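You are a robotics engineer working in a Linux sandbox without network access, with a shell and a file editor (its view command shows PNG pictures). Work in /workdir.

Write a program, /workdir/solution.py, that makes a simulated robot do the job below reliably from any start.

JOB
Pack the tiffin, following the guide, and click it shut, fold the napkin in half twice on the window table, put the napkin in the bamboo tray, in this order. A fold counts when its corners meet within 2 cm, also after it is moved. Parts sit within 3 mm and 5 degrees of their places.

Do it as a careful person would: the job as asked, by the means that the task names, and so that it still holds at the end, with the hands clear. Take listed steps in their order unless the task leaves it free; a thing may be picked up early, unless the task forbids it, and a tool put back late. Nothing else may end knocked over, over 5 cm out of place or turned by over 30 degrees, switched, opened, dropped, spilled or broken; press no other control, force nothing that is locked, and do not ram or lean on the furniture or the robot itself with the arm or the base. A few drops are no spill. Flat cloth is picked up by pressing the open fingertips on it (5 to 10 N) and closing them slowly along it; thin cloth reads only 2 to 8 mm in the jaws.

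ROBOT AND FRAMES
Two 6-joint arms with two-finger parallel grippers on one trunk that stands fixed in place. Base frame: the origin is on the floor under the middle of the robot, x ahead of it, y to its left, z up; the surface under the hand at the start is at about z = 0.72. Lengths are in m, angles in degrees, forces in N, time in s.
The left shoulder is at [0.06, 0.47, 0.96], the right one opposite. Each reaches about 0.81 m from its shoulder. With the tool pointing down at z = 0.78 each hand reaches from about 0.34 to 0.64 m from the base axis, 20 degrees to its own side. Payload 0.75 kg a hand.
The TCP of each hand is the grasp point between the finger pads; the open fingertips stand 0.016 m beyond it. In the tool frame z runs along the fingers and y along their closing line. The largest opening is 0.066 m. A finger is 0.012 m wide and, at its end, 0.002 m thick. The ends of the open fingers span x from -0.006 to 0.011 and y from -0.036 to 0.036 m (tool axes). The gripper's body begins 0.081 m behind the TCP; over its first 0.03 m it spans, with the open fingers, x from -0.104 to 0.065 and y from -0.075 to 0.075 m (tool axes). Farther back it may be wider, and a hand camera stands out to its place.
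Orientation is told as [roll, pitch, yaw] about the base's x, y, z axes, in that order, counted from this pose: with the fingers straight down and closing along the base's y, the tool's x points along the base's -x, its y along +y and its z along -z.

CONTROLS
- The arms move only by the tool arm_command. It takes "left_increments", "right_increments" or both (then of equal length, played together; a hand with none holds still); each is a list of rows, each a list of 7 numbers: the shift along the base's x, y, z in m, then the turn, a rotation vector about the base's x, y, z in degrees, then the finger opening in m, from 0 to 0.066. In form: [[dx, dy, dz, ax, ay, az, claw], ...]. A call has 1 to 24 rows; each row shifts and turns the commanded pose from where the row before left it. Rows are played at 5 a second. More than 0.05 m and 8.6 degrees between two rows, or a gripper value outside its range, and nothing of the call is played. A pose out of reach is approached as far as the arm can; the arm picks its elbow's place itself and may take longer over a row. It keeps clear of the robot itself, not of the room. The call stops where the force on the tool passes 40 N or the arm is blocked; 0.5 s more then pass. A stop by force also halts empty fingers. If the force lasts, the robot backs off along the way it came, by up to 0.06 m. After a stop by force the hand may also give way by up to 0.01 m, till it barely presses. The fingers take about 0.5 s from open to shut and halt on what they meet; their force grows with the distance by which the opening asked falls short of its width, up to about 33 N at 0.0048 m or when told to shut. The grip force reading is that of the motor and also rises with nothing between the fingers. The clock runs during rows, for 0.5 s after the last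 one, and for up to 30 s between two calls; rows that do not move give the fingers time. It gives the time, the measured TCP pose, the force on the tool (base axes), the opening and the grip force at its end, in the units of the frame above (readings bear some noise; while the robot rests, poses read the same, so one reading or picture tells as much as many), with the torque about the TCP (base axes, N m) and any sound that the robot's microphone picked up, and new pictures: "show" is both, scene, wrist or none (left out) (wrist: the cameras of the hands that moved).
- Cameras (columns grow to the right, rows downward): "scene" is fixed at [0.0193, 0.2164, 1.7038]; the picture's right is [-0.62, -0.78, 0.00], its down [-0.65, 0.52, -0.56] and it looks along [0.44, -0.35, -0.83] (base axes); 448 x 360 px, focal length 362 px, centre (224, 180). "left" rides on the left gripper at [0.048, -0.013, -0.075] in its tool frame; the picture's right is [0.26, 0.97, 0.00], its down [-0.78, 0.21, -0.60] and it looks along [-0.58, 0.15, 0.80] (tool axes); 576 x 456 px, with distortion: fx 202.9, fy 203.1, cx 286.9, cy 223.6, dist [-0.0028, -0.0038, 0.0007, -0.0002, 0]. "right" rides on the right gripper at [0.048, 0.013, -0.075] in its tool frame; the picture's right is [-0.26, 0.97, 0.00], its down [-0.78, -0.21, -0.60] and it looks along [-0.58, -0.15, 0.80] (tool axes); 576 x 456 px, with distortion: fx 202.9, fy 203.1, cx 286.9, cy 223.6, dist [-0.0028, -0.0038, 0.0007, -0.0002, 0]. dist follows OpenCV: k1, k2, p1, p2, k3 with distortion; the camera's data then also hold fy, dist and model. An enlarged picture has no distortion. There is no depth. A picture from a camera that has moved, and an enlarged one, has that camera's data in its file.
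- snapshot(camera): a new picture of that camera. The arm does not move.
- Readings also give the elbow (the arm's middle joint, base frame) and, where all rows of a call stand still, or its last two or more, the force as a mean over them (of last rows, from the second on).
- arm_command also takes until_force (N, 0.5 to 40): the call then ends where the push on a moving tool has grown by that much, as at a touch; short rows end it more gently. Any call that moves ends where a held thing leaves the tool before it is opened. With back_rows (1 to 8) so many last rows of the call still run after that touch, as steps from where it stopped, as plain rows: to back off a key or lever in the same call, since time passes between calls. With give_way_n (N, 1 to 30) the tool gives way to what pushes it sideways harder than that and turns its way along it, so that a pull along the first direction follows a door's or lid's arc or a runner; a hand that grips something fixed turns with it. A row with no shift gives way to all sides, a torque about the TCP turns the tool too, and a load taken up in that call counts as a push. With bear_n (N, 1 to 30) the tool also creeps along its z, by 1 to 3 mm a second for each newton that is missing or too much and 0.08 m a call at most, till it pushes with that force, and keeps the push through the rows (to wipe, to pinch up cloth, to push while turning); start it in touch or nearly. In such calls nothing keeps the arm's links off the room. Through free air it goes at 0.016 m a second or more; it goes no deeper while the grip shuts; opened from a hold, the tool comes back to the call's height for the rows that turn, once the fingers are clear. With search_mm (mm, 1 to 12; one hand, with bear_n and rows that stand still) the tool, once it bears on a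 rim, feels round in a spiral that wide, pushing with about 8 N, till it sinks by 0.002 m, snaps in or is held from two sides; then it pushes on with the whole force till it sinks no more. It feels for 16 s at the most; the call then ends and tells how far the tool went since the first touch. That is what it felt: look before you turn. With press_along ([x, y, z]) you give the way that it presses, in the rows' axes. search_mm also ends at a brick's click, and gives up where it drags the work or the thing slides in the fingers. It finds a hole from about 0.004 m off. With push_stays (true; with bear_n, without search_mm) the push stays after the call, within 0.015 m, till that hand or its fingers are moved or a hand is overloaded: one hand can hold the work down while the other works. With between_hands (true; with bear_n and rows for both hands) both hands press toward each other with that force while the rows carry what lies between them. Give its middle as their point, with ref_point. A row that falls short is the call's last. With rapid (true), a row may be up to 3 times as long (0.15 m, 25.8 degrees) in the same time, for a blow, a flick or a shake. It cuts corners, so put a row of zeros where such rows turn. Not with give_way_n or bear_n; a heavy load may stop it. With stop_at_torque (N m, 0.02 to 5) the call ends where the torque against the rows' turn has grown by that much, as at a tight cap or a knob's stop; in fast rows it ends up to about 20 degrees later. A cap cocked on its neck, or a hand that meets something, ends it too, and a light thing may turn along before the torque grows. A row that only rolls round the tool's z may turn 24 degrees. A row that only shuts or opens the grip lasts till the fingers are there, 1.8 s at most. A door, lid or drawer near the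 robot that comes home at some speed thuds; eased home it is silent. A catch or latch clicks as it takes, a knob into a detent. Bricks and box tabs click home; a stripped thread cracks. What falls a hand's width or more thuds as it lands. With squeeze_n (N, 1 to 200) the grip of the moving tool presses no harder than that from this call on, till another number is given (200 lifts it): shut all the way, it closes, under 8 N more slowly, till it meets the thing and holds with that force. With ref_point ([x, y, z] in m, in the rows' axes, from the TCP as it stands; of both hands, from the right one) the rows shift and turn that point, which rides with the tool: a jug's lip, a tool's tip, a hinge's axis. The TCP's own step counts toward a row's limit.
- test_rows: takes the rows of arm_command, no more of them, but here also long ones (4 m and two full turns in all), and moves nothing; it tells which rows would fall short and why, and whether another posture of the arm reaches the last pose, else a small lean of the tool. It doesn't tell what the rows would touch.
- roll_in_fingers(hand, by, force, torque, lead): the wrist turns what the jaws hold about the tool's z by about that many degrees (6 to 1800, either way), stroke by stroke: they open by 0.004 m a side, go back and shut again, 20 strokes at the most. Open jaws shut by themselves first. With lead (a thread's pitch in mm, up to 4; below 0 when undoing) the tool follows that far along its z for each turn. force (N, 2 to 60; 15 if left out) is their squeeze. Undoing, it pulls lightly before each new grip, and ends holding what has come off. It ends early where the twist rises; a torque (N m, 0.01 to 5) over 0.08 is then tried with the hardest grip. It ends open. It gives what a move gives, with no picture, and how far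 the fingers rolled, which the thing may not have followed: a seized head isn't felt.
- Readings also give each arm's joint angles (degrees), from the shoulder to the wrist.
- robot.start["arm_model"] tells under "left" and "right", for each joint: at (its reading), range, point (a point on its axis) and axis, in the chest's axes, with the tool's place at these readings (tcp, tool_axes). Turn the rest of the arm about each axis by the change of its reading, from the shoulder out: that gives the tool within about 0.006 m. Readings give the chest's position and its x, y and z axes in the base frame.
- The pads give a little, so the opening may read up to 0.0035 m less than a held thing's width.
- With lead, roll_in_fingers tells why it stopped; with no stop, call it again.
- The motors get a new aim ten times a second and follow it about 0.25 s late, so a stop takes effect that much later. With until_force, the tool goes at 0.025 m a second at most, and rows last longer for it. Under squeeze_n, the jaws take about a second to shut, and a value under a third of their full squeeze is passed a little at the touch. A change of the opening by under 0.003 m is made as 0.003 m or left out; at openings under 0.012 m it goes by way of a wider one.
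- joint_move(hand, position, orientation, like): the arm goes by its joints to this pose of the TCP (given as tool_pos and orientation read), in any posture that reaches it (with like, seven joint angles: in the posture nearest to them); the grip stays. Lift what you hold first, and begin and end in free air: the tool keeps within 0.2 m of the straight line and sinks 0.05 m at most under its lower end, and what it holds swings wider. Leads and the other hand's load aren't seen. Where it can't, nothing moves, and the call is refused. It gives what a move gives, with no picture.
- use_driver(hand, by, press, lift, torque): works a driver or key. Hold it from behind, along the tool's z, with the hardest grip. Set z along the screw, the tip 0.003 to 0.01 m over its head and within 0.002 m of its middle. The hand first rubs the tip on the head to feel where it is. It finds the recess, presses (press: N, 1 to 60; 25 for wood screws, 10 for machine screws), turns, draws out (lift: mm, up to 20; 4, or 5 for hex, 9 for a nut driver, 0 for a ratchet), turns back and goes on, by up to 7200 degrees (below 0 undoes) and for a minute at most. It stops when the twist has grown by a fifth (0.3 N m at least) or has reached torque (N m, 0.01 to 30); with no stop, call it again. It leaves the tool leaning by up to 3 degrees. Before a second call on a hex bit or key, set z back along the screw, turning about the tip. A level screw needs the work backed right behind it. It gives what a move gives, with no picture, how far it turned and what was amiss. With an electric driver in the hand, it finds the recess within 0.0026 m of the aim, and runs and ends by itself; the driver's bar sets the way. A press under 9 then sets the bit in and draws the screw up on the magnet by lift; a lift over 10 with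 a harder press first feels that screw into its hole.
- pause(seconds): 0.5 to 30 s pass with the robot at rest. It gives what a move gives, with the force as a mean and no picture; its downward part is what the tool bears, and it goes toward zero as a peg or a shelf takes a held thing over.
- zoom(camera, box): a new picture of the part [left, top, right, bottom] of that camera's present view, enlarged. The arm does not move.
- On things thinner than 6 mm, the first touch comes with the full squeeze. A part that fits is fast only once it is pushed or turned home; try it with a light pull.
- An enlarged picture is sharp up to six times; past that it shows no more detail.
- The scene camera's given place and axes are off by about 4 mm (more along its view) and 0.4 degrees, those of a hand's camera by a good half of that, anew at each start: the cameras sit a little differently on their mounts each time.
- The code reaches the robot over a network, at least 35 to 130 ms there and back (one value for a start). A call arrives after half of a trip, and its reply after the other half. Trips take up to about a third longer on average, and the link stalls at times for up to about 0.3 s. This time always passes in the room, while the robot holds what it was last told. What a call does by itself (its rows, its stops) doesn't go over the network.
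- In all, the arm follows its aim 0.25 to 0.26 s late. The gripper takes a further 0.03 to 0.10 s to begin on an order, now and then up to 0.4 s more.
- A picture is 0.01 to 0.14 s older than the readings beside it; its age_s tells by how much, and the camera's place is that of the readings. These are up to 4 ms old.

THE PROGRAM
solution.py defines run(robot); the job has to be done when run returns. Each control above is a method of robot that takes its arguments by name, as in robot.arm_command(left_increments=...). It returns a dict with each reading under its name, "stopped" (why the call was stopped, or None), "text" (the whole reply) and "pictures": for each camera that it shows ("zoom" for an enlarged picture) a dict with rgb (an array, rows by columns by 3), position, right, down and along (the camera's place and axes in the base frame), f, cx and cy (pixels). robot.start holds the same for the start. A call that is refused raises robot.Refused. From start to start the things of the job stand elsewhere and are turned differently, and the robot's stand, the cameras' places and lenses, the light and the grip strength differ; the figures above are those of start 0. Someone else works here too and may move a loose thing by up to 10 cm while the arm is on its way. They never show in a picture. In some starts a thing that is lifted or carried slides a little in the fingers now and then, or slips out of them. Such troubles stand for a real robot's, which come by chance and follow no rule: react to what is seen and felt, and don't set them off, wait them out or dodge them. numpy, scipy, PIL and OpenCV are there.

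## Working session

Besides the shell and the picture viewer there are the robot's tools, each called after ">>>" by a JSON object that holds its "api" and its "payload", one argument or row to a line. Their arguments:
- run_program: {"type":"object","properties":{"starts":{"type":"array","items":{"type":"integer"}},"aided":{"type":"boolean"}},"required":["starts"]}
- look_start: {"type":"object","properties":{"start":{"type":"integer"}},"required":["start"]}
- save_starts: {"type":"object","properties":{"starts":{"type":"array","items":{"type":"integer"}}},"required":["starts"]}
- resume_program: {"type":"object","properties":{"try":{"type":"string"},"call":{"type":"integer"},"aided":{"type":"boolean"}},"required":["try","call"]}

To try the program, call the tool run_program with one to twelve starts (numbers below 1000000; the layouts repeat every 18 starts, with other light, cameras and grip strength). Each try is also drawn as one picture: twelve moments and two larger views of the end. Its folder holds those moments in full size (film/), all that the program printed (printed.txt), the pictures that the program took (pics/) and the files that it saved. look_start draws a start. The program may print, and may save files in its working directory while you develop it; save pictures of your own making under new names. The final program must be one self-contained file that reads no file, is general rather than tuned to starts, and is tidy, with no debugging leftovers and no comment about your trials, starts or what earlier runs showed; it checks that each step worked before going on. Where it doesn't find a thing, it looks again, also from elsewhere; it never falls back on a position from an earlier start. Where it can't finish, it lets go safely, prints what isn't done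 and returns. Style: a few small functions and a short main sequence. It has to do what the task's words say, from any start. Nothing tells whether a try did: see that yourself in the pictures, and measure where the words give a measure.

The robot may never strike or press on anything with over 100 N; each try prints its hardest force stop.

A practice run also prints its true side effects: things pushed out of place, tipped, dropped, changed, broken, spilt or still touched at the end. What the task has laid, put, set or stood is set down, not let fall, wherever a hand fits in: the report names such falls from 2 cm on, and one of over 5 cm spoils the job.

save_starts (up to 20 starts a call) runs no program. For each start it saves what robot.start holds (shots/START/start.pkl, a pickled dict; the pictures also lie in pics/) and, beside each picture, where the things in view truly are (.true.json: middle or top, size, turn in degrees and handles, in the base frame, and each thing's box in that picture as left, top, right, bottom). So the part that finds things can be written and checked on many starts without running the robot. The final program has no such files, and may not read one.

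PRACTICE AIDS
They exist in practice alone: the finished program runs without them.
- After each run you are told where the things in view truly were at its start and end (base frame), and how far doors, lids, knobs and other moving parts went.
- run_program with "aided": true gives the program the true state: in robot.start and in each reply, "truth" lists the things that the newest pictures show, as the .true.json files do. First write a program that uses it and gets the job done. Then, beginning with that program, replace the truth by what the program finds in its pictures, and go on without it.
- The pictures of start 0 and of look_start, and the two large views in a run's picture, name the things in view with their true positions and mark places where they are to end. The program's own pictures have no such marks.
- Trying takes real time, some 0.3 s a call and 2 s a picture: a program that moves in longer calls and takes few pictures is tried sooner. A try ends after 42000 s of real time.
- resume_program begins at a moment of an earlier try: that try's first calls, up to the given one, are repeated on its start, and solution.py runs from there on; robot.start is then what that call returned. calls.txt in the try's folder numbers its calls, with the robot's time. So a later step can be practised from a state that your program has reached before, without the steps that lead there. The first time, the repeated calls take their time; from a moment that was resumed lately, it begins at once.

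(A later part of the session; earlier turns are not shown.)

>>> {"api": "run_program", "payload": {
  "starts": [282,283,284,285,286,287,288,289,290,291,292,293]
}}

```text
start 282: the program ran to its end; ended at 899 s after 682 calls; force stops 0; side effects: none; picture: runs/230_start282/film.png
truly, at the start (base frame, m): yellow rice tin middle [0.53, -0.465, 0.752], turned -90.0 degrees; roti roll middle [0.294, -0.465, 0.739], turned 0.0 degrees; roti roll middle [0.354, -0.465, 0.739], turned 0.0 degrees; roti roll middle [0.414, -0.465, 0.739], turned 0.0 degrees; laddoo sweet middle [0.501, -0.255, 0.747], turned -90.0 degrees; laddoo sweet middle [0.501, -0.33, 0.747], turned -90.0 degrees; laddoo sweet middle [0.558, -0.212, 0.747], turned 65.0 degrees; laddoo sweet middle [0.587, -0.304, 0.747], turned -101.0 degrees; red tiffin tin middle [0.335, -0.602, 0.752], turned -90.0 degrees; green tiffin tin middle [0.42, -0.728, 0.755], turned -90.0 degrees; tiffin lid middle [0.52, -0.615, 0.744], turned -90.0 degrees; napkin middle [0.392, 0.161, 0.72], its own corners [[0.261, 0.299, 0.721], [0.253, 0.039, 0.721], [0.516, 0.028, 0.721], [0.524, 0.287, 0.722]], 100% lying open; tray top [0.367, -0.292, 0.733], turned -90.0 degrees; bamboo tray middle [0.367, -0.292, 0.739], turned -90.0 degrees; blue board middle [0.435, -0.49, 0.724], turned -90.0 degrees
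truly, at the end (base frame, m): yellow rice tin middle [0.533, -0.464, 0.752], turned -91.0 degrees; red tiffin tin middle [0.533, -0.464, 0.792], turned -90.0 degrees; green tiffin tin middle [0.533, -0.464, 0.835], turned -90.0 degrees; tiffin lid middle [0.533, -0.464, 0.871], turned -90.0 degrees; napkin middle [0.37, -0.305, 0.738], its own corners [[0.308, -0.247, 0.736], [0.31, -0.243, 0.734], [0.309, -0.244, 0.734], [0.311, -0.24, 0.736]], 27% lying open; tray top [0.367, -0.292, 0.733], turned -90.0 degrees; bamboo tray middle [0.367, -0.292, 0.739], turned -90.0 degrees; blue board middle [0.435, -0.49, 0.724], turned -90.0 degrees

start 283: the program ran to its end; ended at 922 s after 726 calls; force stops 0; side effects: none; picture: runs/230_start283/film.png
truly, at the start (base frame, m): yellow rice tin middle [0.53, -0.465, 0.752], turned -90.0 degrees; roti roll middle [0.294, -0.465, 0.739], turned 0.0 degrees; roti roll middle [0.354, -0.465, 0.739], turned 0.0 degrees; roti roll middle [0.398, -0.461, 0.739], turned -180.0 degrees; laddoo sweet middle [0.577, -0.2, 0.747], turned -72.0 degrees; laddoo sweet middle [0.501, -0.33, 0.747], turned -90.0 degrees; laddoo sweet middle [0.569, -0.255, 0.747], turned -90.0 degrees; laddoo sweet middle [0.566, -0.317, 0.747], turned 123.0 degrees; red tiffin tin middle [0.335, -0.602, 0.752], turned -90.0 degrees; green tiffin tin middle [0.42, -0.728, 0.755], turned -90.0 degrees; tiffin lid middle [0.52, -0.615, 0.744], turned -90.0 degrees; napkin middle [0.478, 0.126, 0.72], its own corners [[0.337, 0.256, 0.721], [0.347, -0.004, 0.721], [0.609, 0.002, 0.721], [0.6, 0.262, 0.722]], 100% lying open; window table top [0.605, -0.45, 0.72], turned -90.0 degrees; tray top [0.367, -0.292, 0.733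], turned -90.0 degrees; blue board middle [0.435, -0.49, 0.724], turned -90.0 degrees; bamboo tray middle [0.367, -0.292, 0.739], turned -90.0 degrees
truly, at the end (base frame, m): yellow rice tin middle [0.532, -0.464, 0.752], turned -90.0 degrees; red tiffin tin middle [0.532, -0.464, 0.792], turned -92.0 degrees; green tiffin tin middle [0.532, -0.464, 0.835], turned -87.0 degrees; tiffin lid middle [0.532, -0.464, 0.871], turned -90.0 degrees; napkin middle [0.369, -0.294, 0.738], its own corners [[0.312, -0.232, 0.736], [0.315, -0.224, 0.734], [0.315, -0.222, 0.734], [0.324, -0.224, 0.737]], 27% lying open; tray top [0.367, -0.292, 0.733], turned -90.0 degrees; bamboo tray middle [0.367, -0.292, 0.739], turned -90.0 degrees; blue board middle [0.435, -0.49, 0.724], turned -90.0 degrees

start 284: the program ran to its end; ended at 939 s after 687 calls; force stops 0; side effects: none; picture: runs/230_start284/film.png
truly, at the start (base frame, m): yellow rice tin middle [0.58, -0.415, 0.752], turned -90.0 degrees; roti roll middle [0.344, -0.415, 0.739], turned 0.0 degrees; roti roll middle [0.401, -0.389, 0.739], turned -38.0 degrees; roti roll middle [0.464, -0.415, 0.739], turned 0.0 degrees; laddoo sweet middle [0.551, -0.205, 0.747], turned -90.0 degrees; laddoo sweet middle [0.551, -0.28, 0.747], turned -90.0 degrees; laddoo sweet middle [0.622, -0.187, 0.747], turned -172.0 degrees; laddoo sweet middle [0.607, -0.252, 0.747], turned 122.0 degrees; red tiffin tin middle [0.385, -0.552, 0.752], turned -90.0 degrees; green tiffin tin middle [0.47, -0.678, 0.755], turned -90.0 degrees; tiffin lid middle [0.57, -0.565, 0.744], turned -90.0 degrees; napkin middle [0.516, 0.141, 0.72], its own corners [[0.357, 0.246, 0.721], [0.407, -0.009, 0.721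], [0.666, 0.039, 0.721], [0.615, 0.294, 0.722]], 100% lying open; window table top [0.655, -0.4, 0.72], turned -90.0 degrees; tray top [0.417, -0.242, 0.733], turned -90.0 degrees; bamboo tray middle [0.417, -0.242, 0.739], turned -90.0 degrees; blue board middle [0.485, -0.44, 0.724], turned -90.0 degrees
truly, at the end (base frame, m): yellow rice tin middle [0.586, -0.413, 0.752], turned -90.0 degrees; red tiffin tin middle [0.586, -0.413, 0.792], turned -90.0 degrees; green tiffin tin middle [0.586, -0.413, 0.835], turned -91.0 degrees; tiffin lid middle [0.586, -0.413, 0.871], turned -90.0 degrees; napkin middle [0.418, -0.222, 0.738], its own corners [[0.351, -0.167, 0.735], [0.356, -0.162, 0.734], [0.357, -0.16, 0.734], [0.361, -0.158, 0.737]], 26% lying open; tray top [0.417, -0.242, 0.733], turned -90.0 degrees; bamboo tray middle [0.417, -0.242, 0.739], turned -90.0 degrees; blue board middle [0.485, -0.44, 0.724], turned -90.0 degrees

start 285: the program ran to its end; ended at 1070 s after 891 calls; force stops 0; side effects: none; picture: runs/230_start285/film.png
truly, at the start (base frame, m): yellow rice tin middle [0.58, -0.415, 0.752], turned -90.0 degrees; roti roll middle [0.344, -0.415, 0.739], turned 0.0 degrees; roti roll middle [0.404, -0.443, 0.739], turned 84.0 degrees; roti roll middle [0.464, -0.415, 0.739], turned 0.0 degrees; laddoo sweet middle [0.631, -0.101, 0.737], turned -37.0 degrees; laddoo sweet middle [0.551, -0.28, 0.747], turned -90.0 degrees; laddoo sweet middle [0.547, -0.199, 0.747], turned -94.0 degrees; laddoo sweet middle [0.606, -0.213, 0.747], turned -109.0 degrees; red tiffin tin middle [0.385, -0.552, 0.752], turned -90.0 degrees; green tiffin tin middle [0.47, -0.678, 0.755], turned -90.0 degrees; tiffin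 lid middle [0.57, -0.565, 0.744], turned -90.0 degrees; napkin middle [0.506, 0.154, 0.72], its own corners [[0.379, 0.297, 0.721], [0.364, 0.037, 0.721], [0.626, 0.018, 0.721], [0.641, 0.277, 0.722]], 100% lying open; tray top [0.41, -0.215, 0.733], turned 88.0 degrees; bamboo tray middle [0.41, -0.215, 0.739], turned 88.0 degrees; blue board middle [0.485, -0.44, 0.724], turned -90.0 degrees
truly, at the end (base frame, m): yellow rice tin middle [0.581, -0.418, 0.752], turned -91.0 degrees; red tiffin tin middle [0.581, -0.418, 0.792], turned -89.0 degrees; green tiffin tin middle [0.581, -0.418, 0.835], turned -91.0 degrees; tiffin lid middle [0.581, -0.418, 0.871], turned -90.0 degrees; napkin middle [0.412, -0.213, 0.737], its own corners [[0.35, -0.154, 0.736], [0.349, -0.154, 0.734], [0.352, -0.151, 0.735], [0.355, -0.151, 0.736]], 26% lying open; tray top [0.41, -0.217, 0.733], turned 89.0 degrees; bamboo tray middle [0.41, -0.217, 0.739], turned 89.0 degrees; blue board middle [0.485, -0.44, 0.724], turned -90.0 degrees

start 286: the program ran to its end; ended at 940 s after 683 calls; force stops 0; side effects: none; picture: runs/230_start286/film.png
truly, at the start (base frame, m): yellow rice tin middle [0.526, -0.457, 0.752], turned -180.0 degrees; roti roll middle [0.296, -0.444, 0.739], turned 0.0 degrees; roti roll middle [0.356, -0.445, 0.739], turned 0.0 degrees; roti roll middle [0.41, -0.427, 0.739], turned 27.0 degrees; laddoo sweet middle [0.54, -0.228, 0.747], turned -100.0 degrees; laddoo sweet middle [0.504, -0.311, 0.747], turned -90.0 degrees; laddoo sweet middle [0.597, -0.216, 0.747], turned 10.0 degrees; laddoo sweet middle [0.563, -0.353, 0.747], turned -152.0 degrees; red tiffin tin middle [0.336, -0.581, 0.752], turned -90.0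 degrees; green tiffin tin middle [0.42, -0.708, 0.755], turned -90.0 degrees; tiffin lid middle [0.521, -0.596, 0.744], turned -90.0 degrees; napkin middle [0.43, 0.123, 0.72], its own corners [[0.311, 0.272, 0.721], [0.281, 0.014, 0.721], [0.542, -0.019, 0.721], [0.571, 0.239, 0.722]], 100% lying open; tray top [0.37, -0.272, 0.733], turned -90.0 degrees; bamboo tray middle [0.37, -0.272, 0.739], turned -90.0 degrees; blue board middle [0.437, -0.47, 0.724], turned -90.0 degrees
truly, at the end (base frame, m): yellow rice tin middle [0.526, -0.456, 0.752], turned 180.0 degrees; red tiffin tin middle [0.526, -0.456, 0.792], turned -88.0 degrees; green tiffin tin middle [0.526, -0.456, 0.835], turned -98.0 degrees; tiffin lid middle [0.526, -0.456, 0.871], turned -90.0 degrees; napkin middle [0.373, -0.267, 0.737], its own corners [[0.312, -0.205, 0.735], [0.314, -0.202, 0.734], [0.315, -0.199, 0.734], [0.321, -0.2, 0.736]], 26% lying open; tray top [0.37, -0.272, 0.733], turned -90.0 degrees; bamboo tray middle [0.37, -0.272, 0.739], turned -90.0 degrees; blue board middle [0.437, -0.47, 0.724], turned -90.0 degrees

start 287: the program ran to its end; ended at 909 s after 681 calls; force stops 0; side effects: none; picture: runs/230_start287/film.png
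truly, at the start (base frame, m): yellow rice tin middle [0.53, -0.465, 0.752], turned -90.0 degrees; roti roll middle [0.294, -0.465, 0.739], turned 0.0 degrees; roti roll middle [0.354, -0.465, 0.739], turned 0.0 degrees; roti roll middle [0.414, -0.465, 0.739], turned 0.0 degrees; laddoo sweet middle [0.501, -0.255, 0.747], turned -90.0 degrees; laddoo sweet middle [0.497, -0.363, 0.747], turned 170.0 degrees; laddoo sweet middle [0.578, -0.21, 0.747], turned 98.0 degrees; laddoo sweet middle [0.572, -0.277, 0.747], turned 101.0 degrees; red tiffin tin middle [0.335, -0.602, 0.752], turned -90.0 degrees; green tiffin tin middle [0.42, -0.728, 0.755], turned -90.0 degrees; tiffin lid middle [0.52, -0.615, 0.744], turned -90.0 degrees; napkin middle [0.355, 0.082, 0.72], its own corners [[0.226, 0.223, 0.721], [0.214, -0.037, 0.721], [0.477, -0.052, 0.721], [0.488, 0.207, 0.722]], 100% lying open; window table top [0.605, -0.45, 0.72], turned -90.0 degrees; tray top [0.367, -0.292, 0.733], turned -90.0 degrees; bamboo tray middle [0.367, -0.292, 0.739], turned -90.0 degrees; blue board middle [0.435, -0.49, 0.724], turned -90.0 degrees
truly, at the end (base frame, m): yellow rice tin middle [0.532, -0.465, 0.752], turned -91.0 degrees; red tiffin tin middle [0.532, -0.465, 0.792], turned -91.0 degrees; green tiffin tin middle [0.532, -0.465, 0.835], turned -90.0 degrees; tiffin lid middle [0.532, -0.465, 0.871], turned -90.0 degrees; napkin middle [0.366, -0.287, 0.739], its own corners [[0.315, -0.224, 0.737], [0.306, -0.224, 0.734], [0.305, -0.223, 0.735], [0.311, -0.221, 0.736]], 26% lying open; tray top [0.367, -0.292, 0.733], turned -90.0 degrees; bamboo tray middle [0.367, -0.292, 0.739], turned -90.0 degrees; blue board middle [0.435, -0.49, 0.724], turned -90.0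 degrees

start 288: the program ran to its end; ended at 864 s after 672 calls; force stops 0; side effects: none; picture: runs/230_start288/film.png
truly, at the start (base frame, m): yellow rice tin middle [0.53, -0.465, 0.752], turned -90.0 degrees; roti roll middle [0.294, -0.465, 0.739], turned 0.0 degrees; roti roll middle [0.437, -0.562, 0.739], turned -176.0 degrees; roti roll middle [0.414, -0.465, 0.739], turned 0.0 degrees; laddoo sweet middle [0.501, -0.255, 0.747], turned -90.0 degrees; laddoo sweet middle [0.496, -0.31, 0.747], turned 172.0 degrees; laddoo sweet middle [0.563, -0.206, 0.747], turned -82.0 degrees; laddoo sweet middle [0.587, -0.339, 0.747], turned 156.0 degrees; red tiffin tin middle [0.335, -0.602, 0.752], turned -90.0 degrees; green tiffin tin middle [0.42, -0.728, 0.755], turned -90.0 degrees; tiffin lid middle [0.52, -0.615, 0.744], turned -90.0 degrees; napkin middle [0.421, 0.065, 0.72], its own corners [[0.334, 0.235, 0.721], [0.253, -0.012, 0.721], [0.502, -0.097, 0.721], [0.582, 0.15, 0.722]], 100% lying open; window table top [0.605, -0.45, 0.72], turned -90.0 degrees; tray top [0.367, -0.292, 0.733], turned -90.0 degrees; bamboo tray middle [0.367, -0.292, 0.739], turned -90.0 degrees; blue board middle [0.435, -0.49, 0.724], turned -90.0 degrees
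truly, at the end (base frame, m): yellow rice tin middle [0.532, -0.464, 0.752], turned -90.0 degrees; red tiffin tin middle [0.532, -0.464, 0.792], turned -90.0 degrees; green tiffin tin middle [0.532, -0.464, 0.835], turned -89.0 degrees; tiffin lid middle [0.532, -0.464, 0.871], turned -92.0 degrees; napkin middle [0.356, -0.324, 0.743], its own corners [[0.419, -0.217, 0.734], [0.362, -0.295, 0.735], [0.39, -0.293, 0.733], [0.416, -0.339, 0.734]], 33% lying open; window table top [0.605, -0.45, 0.72], turned -90.0 degrees; tray top [0.367, -0.292, 0.733], turned -90.0 degrees; bamboo tray middle [0.367, -0.292, 0.739], turned -90.0 degrees; blue board middle [0.435, -0.49, 0.724], turned -90.0 degrees
Not done: put the napkin in the tray (the napkin does not lie folded in the tray)

start 289: the program ran to its end; ended at 926 s after 717 calls; force stops 0; side effects: none; picture: runs/230_start289/film.png
truly, at the start (base frame, m): yellow rice tin middle [0.578, -0.411, 0.752], turned -90.0 degrees; roti roll middle [0.342, -0.412, 0.739], turned 0.0 degrees; roti roll middle [0.402, -0.412, 0.739], turned 0.0 degrees; roti roll middle [0.455, -0.423, 0.739], turned 15.0 degrees; laddoo sweet middle [0.549, -0.202, 0.747], turned -90.0 degrees; laddoo sweet middle [0.549, -0.277, 0.747], turned -90.0 degrees; laddoo sweet middle [0.625, -0.17, 0.747], turned -158.0 degrees; laddoo sweet middle [0.641, -0.254, 0.747], turned -134.0 degrees; red tiffin tin middle [0.383, -0.549, 0.752], turned -90.0 degrees; green tiffin tin middle [0.469, -0.675, 0.755], turned -90.0 degrees; tiffin lid middle [0.568, -0.562, 0.744], turned -90.0 degrees; napkin middle [0.452, 0.172, 0.72], its own corners [[0.339, 0.326, 0.721], [0.299, 0.069, 0.721], [0.558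, 0.025, 0.721], [0.598, 0.282, 0.722]], 100% lying open; window table top [0.655, -0.4, 0.72], turned -90.0 degrees; tray top [0.415, -0.239, 0.733], turned -90.0 degrees; bamboo tray middle [0.415, -0.239, 0.739], turned -90.0 degrees; blue board middle [0.483, -0.437, 0.724], turned -90.0 degrees
truly, at the end (base frame, m): yellow rice tin middle [0.583, -0.41, 0.752], turned -91.0 degrees; red tiffin tin middle [0.583, -0.41, 0.792], turned -93.0 degrees; green tiffin tin middle [0.583, -0.41, 0.835], turned -90.0 degrees; tiffin lid middle [0.583, -0.41, 0.871], turned -90.0 degrees; napkin middle [0.418, -0.231, 0.739], its own corners [[0.359, -0.171, 0.736], [0.359, -0.168, 0.734], [0.36, -0.168, 0.735], [0.362, -0.168, 0.736]], 25% lying open; tray top [0.415, -0.239, 0.733], turned -90.0 degrees; bamboo tray middle [0.415, -0.239, 0.739], turned -90.0 degrees; blue board middle [0.483, -0.437, 0.724], turned -90.0 degrees

start 290: the program ran to its end; ended at 1073 s after 852 calls; force stops 0; side effects: none; picture: runs/230_start290/film.png
truly, at the start (base frame, m): yellow rice tin middle [0.575, -0.418, 0.752], turned -91.0 degrees; roti roll middle [0.344, -0.376, 0.739], turned 93.0 degrees; roti roll middle [0.358, -0.438, 0.739], turned -47.0 degrees; roti roll middle [0.462, -0.429, 0.739], turned -76.0 degrees; laddoo sweet middle [0.642, -0.199, 0.747], turned -9.0 degrees; laddoo sweet middle [0.55, -0.282, 0.747], turned -91.0 degrees; laddoo sweet middle [0.647, -0.094, 0.736], turned -139.0 degrees; laddoo sweet middle [0.645, -0.27, 0.747], turned 7.0 degrees; red tiffin tin middle [0.377, -0.55, 0.752], turned -91.0 degrees; green tiffin tin middle [0.459, -0.678, 0.755], turned -91.0 degrees; tiffin lid middle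 [0.561, -0.568, 0.744], turned -91.0 degrees; napkin middle [0.445, 0.134, 0.72], its own corners [[0.276, 0.224, 0.721], [0.351, -0.025, 0.721], [0.604, 0.047, 0.721], [0.529, 0.296, 0.722]], 100% lying open; tray top [0.417, -0.241, 0.733], turned -91.0 degrees; bamboo tray middle [0.417, -0.241, 0.739], turned -91.0 degrees; blue board middle [0.48, -0.441, 0.724], turned -91.0 degrees
truly, at the end (base frame, m): yellow rice tin middle [0.583, -0.419, 0.752], turned -88.0 degrees; red tiffin tin middle [0.583, -0.419, 0.792], turned -89.0 degrees; green tiffin tin middle [0.583, -0.419, 0.835], turned -88.0 degrees; tiffin lid middle [0.583, -0.419, 0.871], turned -92.0 degrees; napkin middle [0.414, -0.23, 0.74], its own corners [[0.361, -0.178, 0.745], [0.359, -0.169, 0.734], [0.361, -0.166, 0.734], [0.367, -0.162, 0.749]], 26% lying open; tray top [0.417, -0.241, 0.733], turned -91.0 degrees; bamboo tray middle [0.417, -0.241, 0.739], turned -91.0 degrees; blue board middle [0.48, -0.441, 0.724], turned -91.0 degrees
lid: stopped in row 4 (right hand): the held thing left the tool; the commanded pose is now the measured one; trying again

start 291: the program ran to its end; ended at 1014 s after 812 calls; force stops 0; side effects: none; picture: runs/230_start291/film.png
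truly, at the start (base frame, m): yellow rice tin middle [0.53, -0.465, 0.752], turned -90.0 degrees; roti roll middle [0.294, -0.465, 0.739], turned 0.0 degrees; roti roll middle [0.354, -0.465, 0.739], turned 0.0 degrees; roti roll middle [0.426, -0.442, 0.739], turned 148.0 degrees; laddoo sweet middle [0.501, -0.255, 0.747], turned -90.0 degrees; laddoo sweet middle [0.501, -0.33, 0.747], turned -90.0 degrees; laddoo sweet middle [0.593, -0.206, 0.747], turned 36.0 degrees; laddoo sweet middle [0.569, -0.33, 0.747], turned -90.0 degrees; red tiffin tin middle [0.335, -0.602, 0.752], turned -90.0 degrees; green tiffin tin middle [0.42, -0.728, 0.755], turned -90.0 degrees; tiffin lid middle [0.52, -0.615, 0.744], turned -90.0 degrees; napkin middle [0.433, 0.092, 0.72], its own corners [[0.309, 0.237, 0.721], [0.288, -0.022, 0.721], [0.55, -0.046, 0.721], [0.571, 0.213, 0.722]], 100% lying open; window table top [0.605, -0.45, 0.72], turned -90.0 degrees; tray top [0.367, -0.265, 0.733], turned -88.0 degrees; bamboo tray middle [0.367, -0.265, 0.739], turned -88.0 degrees; blue board middle [0.435, -0.49, 0.724], turned -90.0 degrees
truly, at the end (base frame, m): yellow rice tin middle [0.53, -0.468, 0.752], turned -92.0 degrees; red tiffin tin middle [0.53, -0.468, 0.792], turned -92.0 degrees; green tiffin tin middle [0.53, -0.468, 0.835], turned -92.0 degrees; tiffin lid middle [0.53, -0.468, 0.871], turned -90.0 degrees; napkin middle [0.365, -0.257, 0.737], its own corners [[0.298, -0.204, 0.736], [0.306, -0.199, 0.734], [0.304, -0.197, 0.735], [0.305, -0.193, 0.736]], 27% lying open; window table top [0.605, -0.45, 0.72], turned -90.0 degrees; tray top [0.367, -0.265, 0.733], turned -88.0 degrees; bamboo tray middle [0.367, -0.265, 0.739], turned -88.0 degrees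; blue board middle [0.435, -0.49, 0.724], turned -90.0 degrees

start 292: the program ran to its end; ended at 944 s after 719 calls; force stops 0; side effects: none; picture: runs/230_start292/film.png
truly, at the start (base frame, m): yellow rice tin middle [0.528, -0.429, 0.752], turned -90.0 degrees; roti roll middle [0.309, -0.409, 0.739], turned 97.0 degrees; roti roll middle [0.431, -0.532, 0.739], turned -172.0 degrees; roti roll middle [0.412, -0.43, 0.739], turned 0.0 degrees; laddoo sweet middle [0.498, -0.219, 0.747], turned -90.0 degrees; laddoo sweet middle [0.498, -0.294, 0.747], turned -90.0 degrees; laddoo sweet middle [0.593, -0.217, 0.747], turned 163.0 degrees; laddoo sweet middle [0.593, -0.297, 0.747], turned -177.0 degrees; red tiffin tin middle [0.333, -0.567, 0.752], turned -90.0 degrees; green tiffin tin middle [0.419, -0.693, 0.755], turned -90.0 degrees; tiffin lid middle [0.518, -0.579, 0.744], turned -90.0 degrees; napkin middle [0.361, 0.124, 0.72], its own corners [[0.215, 0.247, 0.721], [0.236, -0.013, 0.721], [0.498, 0.005, 0.721], [0.477, 0.264, 0.722]], 100% lying open; window table top [0.605, -0.45, 0.72], turned -90.0 degrees; tray top [0.364, -0.257, 0.733], turned -90.0 degrees; bamboo tray middle [0.364, -0.257, 0.739], turned -90.0 degrees; blue board middle [0.433, -0.455, 0.724], turned -90.0 degrees
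truly, at the end (base frame, m): yellow rice tin middle [0.532, -0.427, 0.752], turned -90.0 degrees; red tiffin tin middle [0.532, -0.427, 0.792], turned -88.0 degrees; green tiffin tin middle [0.532, -0.427, 0.835], turned -89.0 degrees; tiffin lid middle [0.532, -0.427, 0.871], turned -89.0 degrees; napkin middle [0.361, -0.251, 0.737], its own corners [[0.297, -0.193, 0.736], [0.299, -0.193, 0.734], [0.298, -0.192, 0.735], [0.303, -0.188, 0.736]], 26% lying open; window table top [0.605, -0.45, 0.72], turned -90.0 degrees; tray top [0.364, -0.257, 0.733], turned -90.0 degrees; bamboo tray middle [0.364, -0.257, 0.739], turned -90.0 degrees; blue board middle [0.433, -0.455, 0.724], turned -90.0 degrees

start 293: the program ran to its end; ended at 871 s after 691 calls; force stops 0; side effects: none; picture: runs/230_start293/film.png
truly, at the start (base frame, m): yellow rice tin middle [0.549, -0.444, 0.752], turned -105.0 degrees; roti roll middle [0.294, -0.465, 0.739], turned 0.0 degrees; roti roll middle [0.353, -0.445, 0.739], turned -95.0 degrees; roti roll middle [0.414, -0.465, 0.739], turned 0.0 degrees; laddoo sweet middle [0.514, -0.217, 0.747], turned 164.0 degrees; laddoo sweet middle [0.501, -0.33, 0.747], turned -90.0 degrees; laddoo sweet middle [0.569, -0.255, 0.747], turned -90.0 degrees; laddoo sweet middle [0.599, -0.312, 0.747], turned -76.0 degrees; red tiffin tin middle [0.335, -0.602, 0.752], turned -90.0 degrees; green tiffin tin middle [0.42, -0.728, 0.755], turned -90.0 degrees; tiffin lid middle [0.52, -0.615, 0.744], turned -90.0 degrees; napkin middle [0.371, 0.098, 0.72], its own corners [[0.254, 0.249, 0.721], [0.221, -0.009, 0.721], [0.481, -0.046, 0.721], [0.514, 0.212, 0.722]], 100% lying open; window table top [0.605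, -0.45, 0.72], turned -90.0 degrees; tray top [0.367, -0.292, 0.733], turned -90.0 degrees; bamboo tray middle [0.367, -0.292, 0.739], turned -90.0 degrees; blue board middle [0.435, -0.49, 0.724], turned -90.0 degrees
truly, at the end (base frame, m): yellow rice tin middle [0.552, -0.445, 0.752], turned -105.0 degrees; red tiffin tin middle [0.552, -0.445, 0.792], turned -90.0 degrees; green tiffin tin middle [0.552, -0.445, 0.835], turned -87.0 degrees; tiffin lid middle [0.552, -0.445, 0.871], turned -90.0 degrees; napkin middle [0.376, -0.295, 0.738], its own corners [[0.317, -0.234, 0.737], [0.314, -0.237, 0.734], [0.314, -0.234, 0.734], [0.319, -0.229, 0.736]], 26% lying open; tray top [0.367, -0.292, 0.733], turned -90.0 degrees; bamboo tray middle [0.367, -0.292, 0.739], turned -90.0 degrees; blue board middle [0.435, -0.49, 0.724], turned -90.0 degrees
```

```bash
cd /workdir; python3 callof.py 230_start288; python3 - <<'E'
import cv2,glob,numpy as np,os
fs=sorted(glob.glob('runs/230_start288/pics/*.png'),key=lambda f:int(os.path.basename(f).split('_')[0]))
fs=fs[-16:]
print([os.path.basename(f) for f in fs])
ims=[]
for f in fs:
    im=cv2.resize(cv2.imread(f),(432,342)); cv2.putText(im,os.path.basename(f),(5,20),0,.7,(0,255,0),2); ims.append(im)
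while len(ims)%4: ims.append(ims[0]*0)
cv2.imwrite('b.png',np.vstack([np.hstack(ims[i:i+4]) for i in range(0,len(ims),4)]))
E
./build.sh; (OMP_NUM_THREADS=1 python3 food.py 230 > food230.txt 2>&1 &) ; sleep 1; cp old/final_204.py solution.py
```

```text
230_start288 529l=484 531l=486 534l=488 536l=490 556l=510 601r=553 625l=576 629l=580 631l=582 650l=600 652l=602 672l=622 707r=655 722r=669
['515_left.png', '516_right.png', '529_left.png', '531_left.png', '534_left.png', '536_left.png', '556_left.png', '601_right.png', '625_left.png', '629_left.png', '631_left.png', '650_left.png', '652_left.png', '672_left.png', '707_right.png', '722_right.png']
```

View /workdir/b.png

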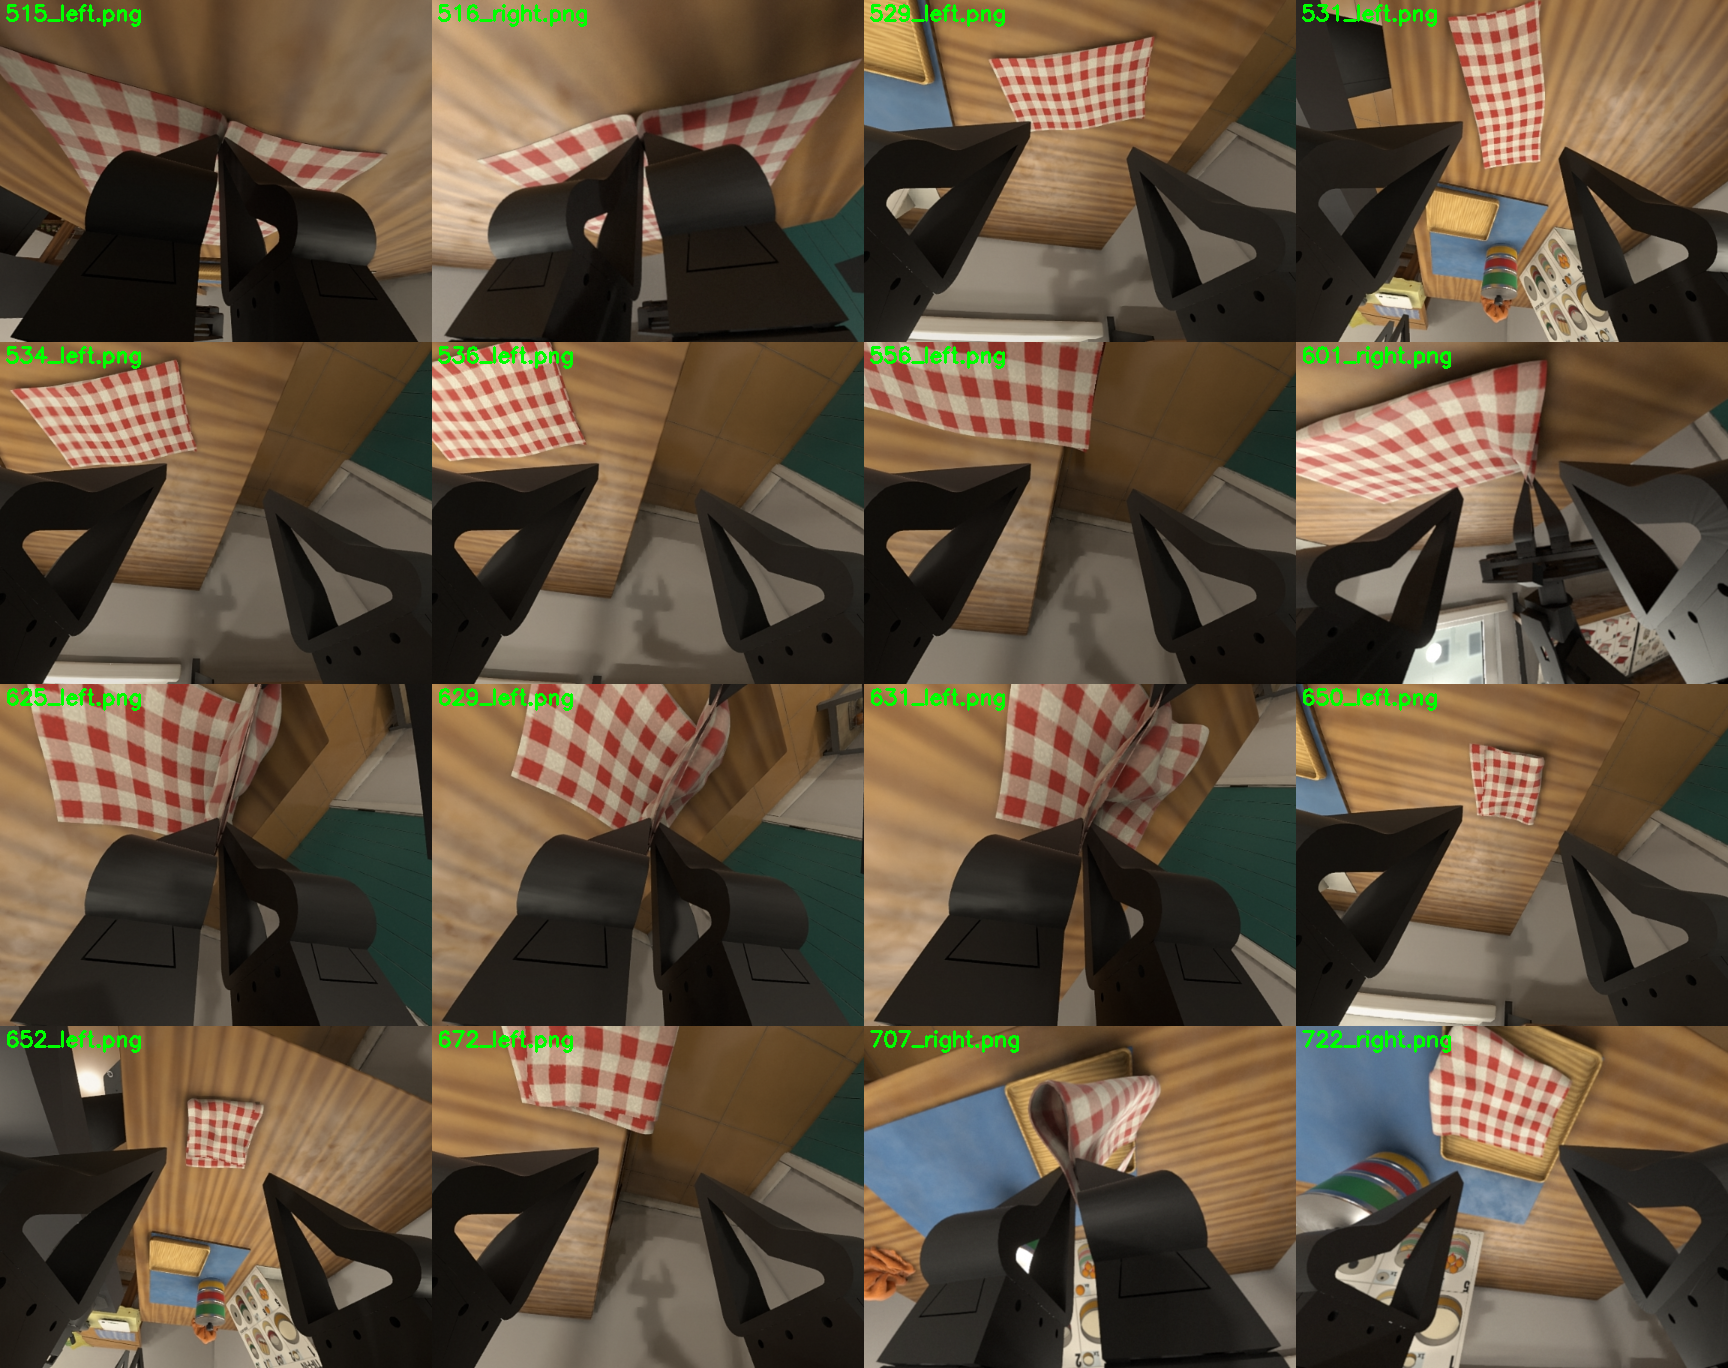

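```bash
cd /workdir && python3 - <<'E'
import cv2,numpy as np
p='runs/230_start288/pics/%s.png'
def cr(n,x0,y0,x1,y1): 
    im=cv2.resize(cv2.imread(p%n)[y0:y1,x0:x1],(640,520),interpolation=cv2.INTER_CUBIC); cv2.putText(im,n,(5,20),0,.7,(0,255,0),2); return im
cv2.imwrite('b.png',np.vstack([np.hstack([cr('631_left',140,0,480,276),cr('650_left',200,40,370,180)]),np.hstack([cr('652_left',215,70,385,210),cr('672_left',90,0,350,210)])]))
E
sed -n 553,600p runs/230_start288/calls.txt | tr '\n' ';'; cat food230.txt
```

```text
553 677.4 s snapshot;554 678.6 s arm_command;555 679.4 s arm_command;556 680.1 s arm_command;557 680.9 s arm_command;558 681.6 s arm_command;559 682.5 s arm_command;560 683.3 s arm_command;561 685.6 s arm_command;562 686.8 s arm_command;563 687.9 s arm_command;564 689.1 s arm_command;565 690.2 s arm_command;566 691.4 s arm_command;567 693.7 s arm_command;568 694.5 s arm_command;569 695.2 s arm_command;570 696.0 s arm_command;571 696.7 s arm_command;572 697.5 s arm_command;573 698.2 s arm_command;574 699.0 s arm_command;575 703.8 s arm_command;576 703.8 s snapshot;577 704.8 s arm_command;578 705.6 s arm_command;579 706.3 s arm_command;580 706.4 s snapshot;581 707.8 s arm_command;582 707.8 s snapshot;583 709.0 s arm_command;584 709.8 s arm_command;585 710.5 s arm_command;586 711.3 s arm_command;587 712.2 s arm_command;588 713.2 s arm_command;589 714.4 s arm_command;590 715.5 s arm_command;591 716.9 s arm_command;592 717.9 s arm_command;593 719.2 s arm_command;594 720.6 s arm_command;595 721.9 s arm_command;596 723.1 s arm_command;597 724.4 s arm_command;598 727.4 s arm_command;599 729.4 s arm_command;600 729.4 s snapshot;
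```

View /workdir/b.png

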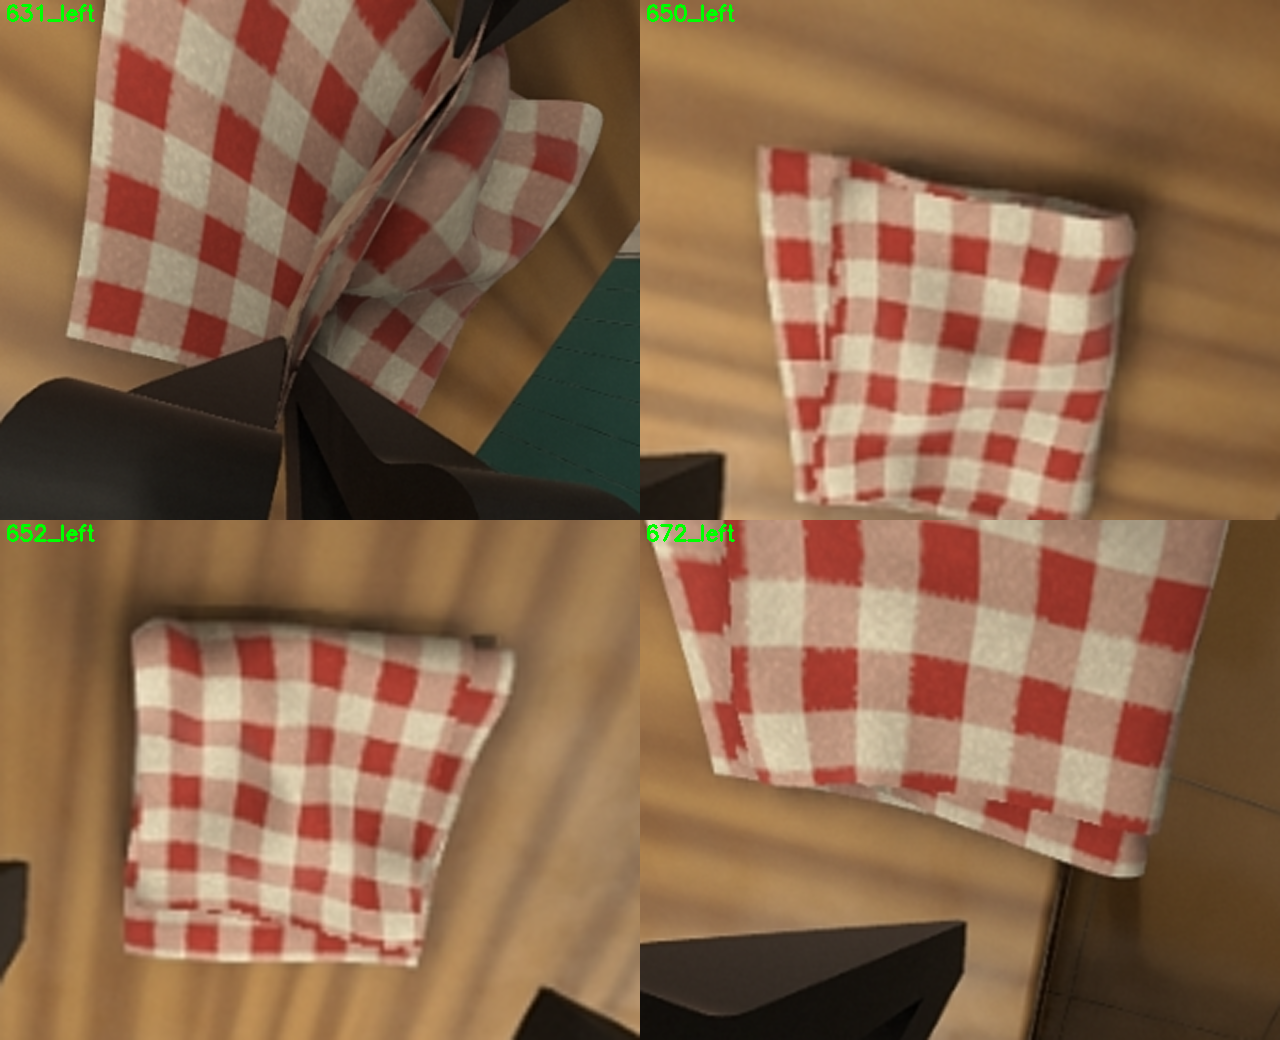

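```bash
cd /workdir && cat napviews.py; ls nv | wc -l; cat food230.txt; nproc; cat an97.py | head -30
```

```text
# cache calibrated napkin-phase views of unaided runs: nv/RUN.pkl
from off import *
import off,sys,os
from multiprocessing import Pool
off.DEBUG=lambda *a:None
src=open('off.py').read(); exec(src[src.index('def final_views'):src.index('def final_bench')].replace("0<k<7 and side=='right'","0<k<6").replace('def final_views','def left_views').replace('BOARD_VIEWS',"TABLE_VIEWS['left']"),off.__dict__)
def one(folder):
    out='nv/'+folder[5:]+'.pkl'
    if os.path.exists(out): return
    num=lambda f:int(f.split('/')[-1].split('_')[0])
    Ls=sorted(map(num,glob.glob(folder+'/pics/*_left.json'))); Rs=sorted(map(num,glob.glob(folder+'/pics/*_right.json')))
    if len(Ls)<8: return
    B,V=final_bench(folder); R=B.arm
    k=sum(r<Ls[1] for r in Rs); _,V2=final_views(folder,slice(k-2,k),'right',R)
    L,V3=off.left_views(folder,slice(1,6),'left')
    board=calibrate(V+V2+V3,B.board)
    pickle.dump(dict(board=board,R=(R.offsets,R.mount),L=(L.offsets,L.mount),k=k),open(out,'wb'))
def views(name):
    st=pickle.load(open('nv/'+name+'.pkl','rb')); s0=pickle.load(open('shots/0/start.pkl','rb')); V=[]
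    for side,first in (('left',6),('right',st['k'])):
        A=Arm(FakeRobot(s0),side); A.offsets,A.mount=st[side[0].upper()]; V+=final_views('runs/'+name,slice(first,999),side,A)[1]
    for v in V: v.n=int(v.tag.split('_')[0]); v.tip=v.from_tool(TIP)
    return st['board'],sorted(V,key=lambda v:v.n)
if __name__=='__main__':
    os.makedirs('nv',exist_ok=True)
    with Pool(2) as p: p.map(one,[f for r in sys.argv[1:] for f in sorted(glob.glob('runs/%s_start*'%r))],1)
69
2
from napviews import *
rows=[]
for name in sys.argv[1:]:
    board,V=views(name); k=[i for i,v in enumerate(V) if 'right' in v.tag and v.tip[2]<.81 and v.tip[1]>.05][-1]
    ims=[cv2.resize(np.uint8(V[k].rgb.clip(0,255))[:300,:420],(336,240))]
    for v in V[k+1:k+3]: ims.append(cv2.resize(np.uint8(v.rgb.clip(0,255))[:280,:392],(336,240)))
    ims.append(cv2.resize(np.uint8(V[k+6].rgb.clip(0,255))[:200,60:340],(336,240)))
    im=np.hstack(ims); cv2.putText(im,name[-3:],(3,230),0,.6,(0,255,255),2); rows.append(im)
cv2.imwrite('a.png',np.vstack(rows)[...,::-1])
```

```bash
cd /workdir; time OMP_NUM_THREADS=1 python3 napviews.py 230 228 204; cat food230.txt; cat > an99.py <<'E'
from napviews import *
def one(name):
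    try:
        board,V=views(name); k=[i for i,v in enumerate(V) if 'right' in v.tag and v.tip[2]<.81 and v.tip[1]>.05][-1]
        S=[v for v in V[k+4:] if 'left' in v.tag and v.tip[2]>.88][-2:]
        box=Cloth(S,at(S[0].tip,TABLE_Z),.33).box(np.radians(120)); return '%s %.0f %s'%(name[-3:],np.degrees(box.angle),(box.sides*1e3).round().astype(int))
    except Exception as e: return name[-3:]+' -'
with Pool(2) as p: print('; '.join(p.map(one,[f[3:-4] for f in sorted(glob.glob('nv/*.pkl'))])))
E
time OMP_NUM_THREADS=1 python3 an99.py
```

```text
282 [0,24]y0 [1,-24]y0 [-1,2]y0? | [20,-19] [-20,20] [18,20] [-19,-19]
283 [1,22]y0 [1,-22]y0 [-1,-1]y0? | [22,-20] [-19,21] [21,18] [-19,-20]
284 [0,24]y0 [-2,-25]y-1 [-2,-1]y0? | [19,-19] [-20,19] [19,19] [-20,-20]
285 [-2,23]y0 [1,-24]y-1 [2,-1]y0? | [20,-19] [-19,21] [21,20] [-19,-20]
286 [0,23]y0 [-2,-23]y0 [-1,0]y1? | [19,-21] [-20,20] [20,20] [-19,-19]
287 [-1,23]y0 [1,-23]y0 [0,0]y0? | [19,-22] [-20,20] [19,20] [-19,-19]
288 [-1,23]y0 [1,-24]y0 [0,3]y0? | [19,-19] [-20,19] [20,19] [-20,-19]
289 [1,23]y0 [0,-24]y-1 [0,2]y-2? | [20,-19] [-19,19] [20,19] [-19,-19]
290 [-1,23]y0 [1,-24]y0 [-1,1]y0? | [18,-20] [-21,20] [18,19] [-18,-20]
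291 [-1,21]y0 [-1,-24]y-1 [-1,2]y0? | [19,-21] [-19,18] [20,19] [-20,-19]
292 [-1,24]y0 [-1,-24]y0 [-1,1]y0? | [20,-18] [-21,20] [19,20] [-20,-18]
293 [2,24]y0 [2,-24]y0 [-1,1]y0? | [20,-19] [-19,20] [20,19] [-19,-21]
200 126 [134 132]; 201 118 [129 133]; 202 117 [133 132]; 203 116 [129 132]; 204 136 [125 135]; 205 131 [131 140]; 206 114 [128 140]; 208 113 [131 137]; 207 122 [128 136]; 209 151 [125 134]; 210 111 [130 134]; 211 114 [132 134]; 212 118 [131 139]; 213 118 [130 133]; 214 134 [130 134]; 215 146 [126 134]; 216 117 [129 134]; 217 132 [130 133]; 218 117 [132 132]; 219 135 [125 135]; 220 130 [130 134]; 221 118 [131 134]; 222 120 [129 133]; 223 134 [126 133]; 224 121 [128 134]; 226 136 [128 138]; 227 126 [130 134]; 228 145 [127 143]; 229 126 [129 135]; 230 122 [128 137]; 231 118 [133 131]; 232 117 [127 134]; 233 131 [129 135]; 234 125 [130 133]; 235 123 [129 135]; 236 116 [131 133]; 243 139 [127 135]; 237 115 [131 134]; 238 128 [123 139]; 239 118 [129 133]; 240 149 [124 135]; 241 138 [119 140]; 242 104 [129 133]; 244 120 [131 137]; 245 127 [132 134]; 246 121 [129 135]; 247 120 [129 134]; 248 140 [130 136]; 249 132 [129 136]; 250 130 [128 134]; 251 149 [132 138]; 252 129 [125 139]; 253 136 [132 132]; 254 136 [128 135]; 255 135 [130 136]; 256 133 [129 133]; 257 111 [130 136]; 258 134 [257 134]; 259 118 [130 134]; 260 131 [130 133]; 261 130 [128 132]; 262 128 [130 135]; 263 122 [130 137]; 264 132 [124 138]; 265 106 [129 133]; 266 137 [125 135]; 267 120 [132 132]; 268 130 [131 133]; 269 119 [131 138]; 270 117 [132 135]; 271 125 [130 138]; 272 139 [130 137]; 273 127 [130 135]; 274 123 [128 131]; 275 121 [131 136]; 276 123 [128 135]; 277 129 [129 138]; 278 106 [132 139]; 279 88 [100 134]; 280 119 [129 135]; 281 112 [133 144]; 282 127 [125 133]; 283 144 [127 135]; 284 129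 [125 135]; 285 122 [132 134]; 286 123 [130 132]; 287 116 [129 132]; 288 99 [134 133]; 289 121 [129 134]; 290 129 [122 131]; 291 126 [130 135]; 292 125 [128 133]; 293 140 [129 136]
real	2m13.434s
user	3m57.801s
sys	0m5.433s

real	0m47.285s
user	1m17.357s
sys	0m8.515s
```

```bash
cd /workdir && python3 - <<'E'
import cv2,numpy as np,glob,os
rows=[]
for r in ('230_start290','228_start280','230_start289'):
    fs=sorted(glob.glob('runs/%s/pics/*.png'%r),key=lambda f:int(os.path.basename(f).split('_')[0]))[-3:]
    ims=[]
    for f in fs:
        im=cv2.resize(cv2.imread(f)[:280,100:450],(500,400),interpolation=cv2.INTER_CUBIC); cv2.putText(im,r[-3:]+' '+os.path.basename(f),(5,20),0,.7,(0,255,0),2); ims.append(im)
    rows.append(np.hstack(ims))
cv2.imwrite('b.png',np.vstack(rows))
E
```

```text
(no output)
```

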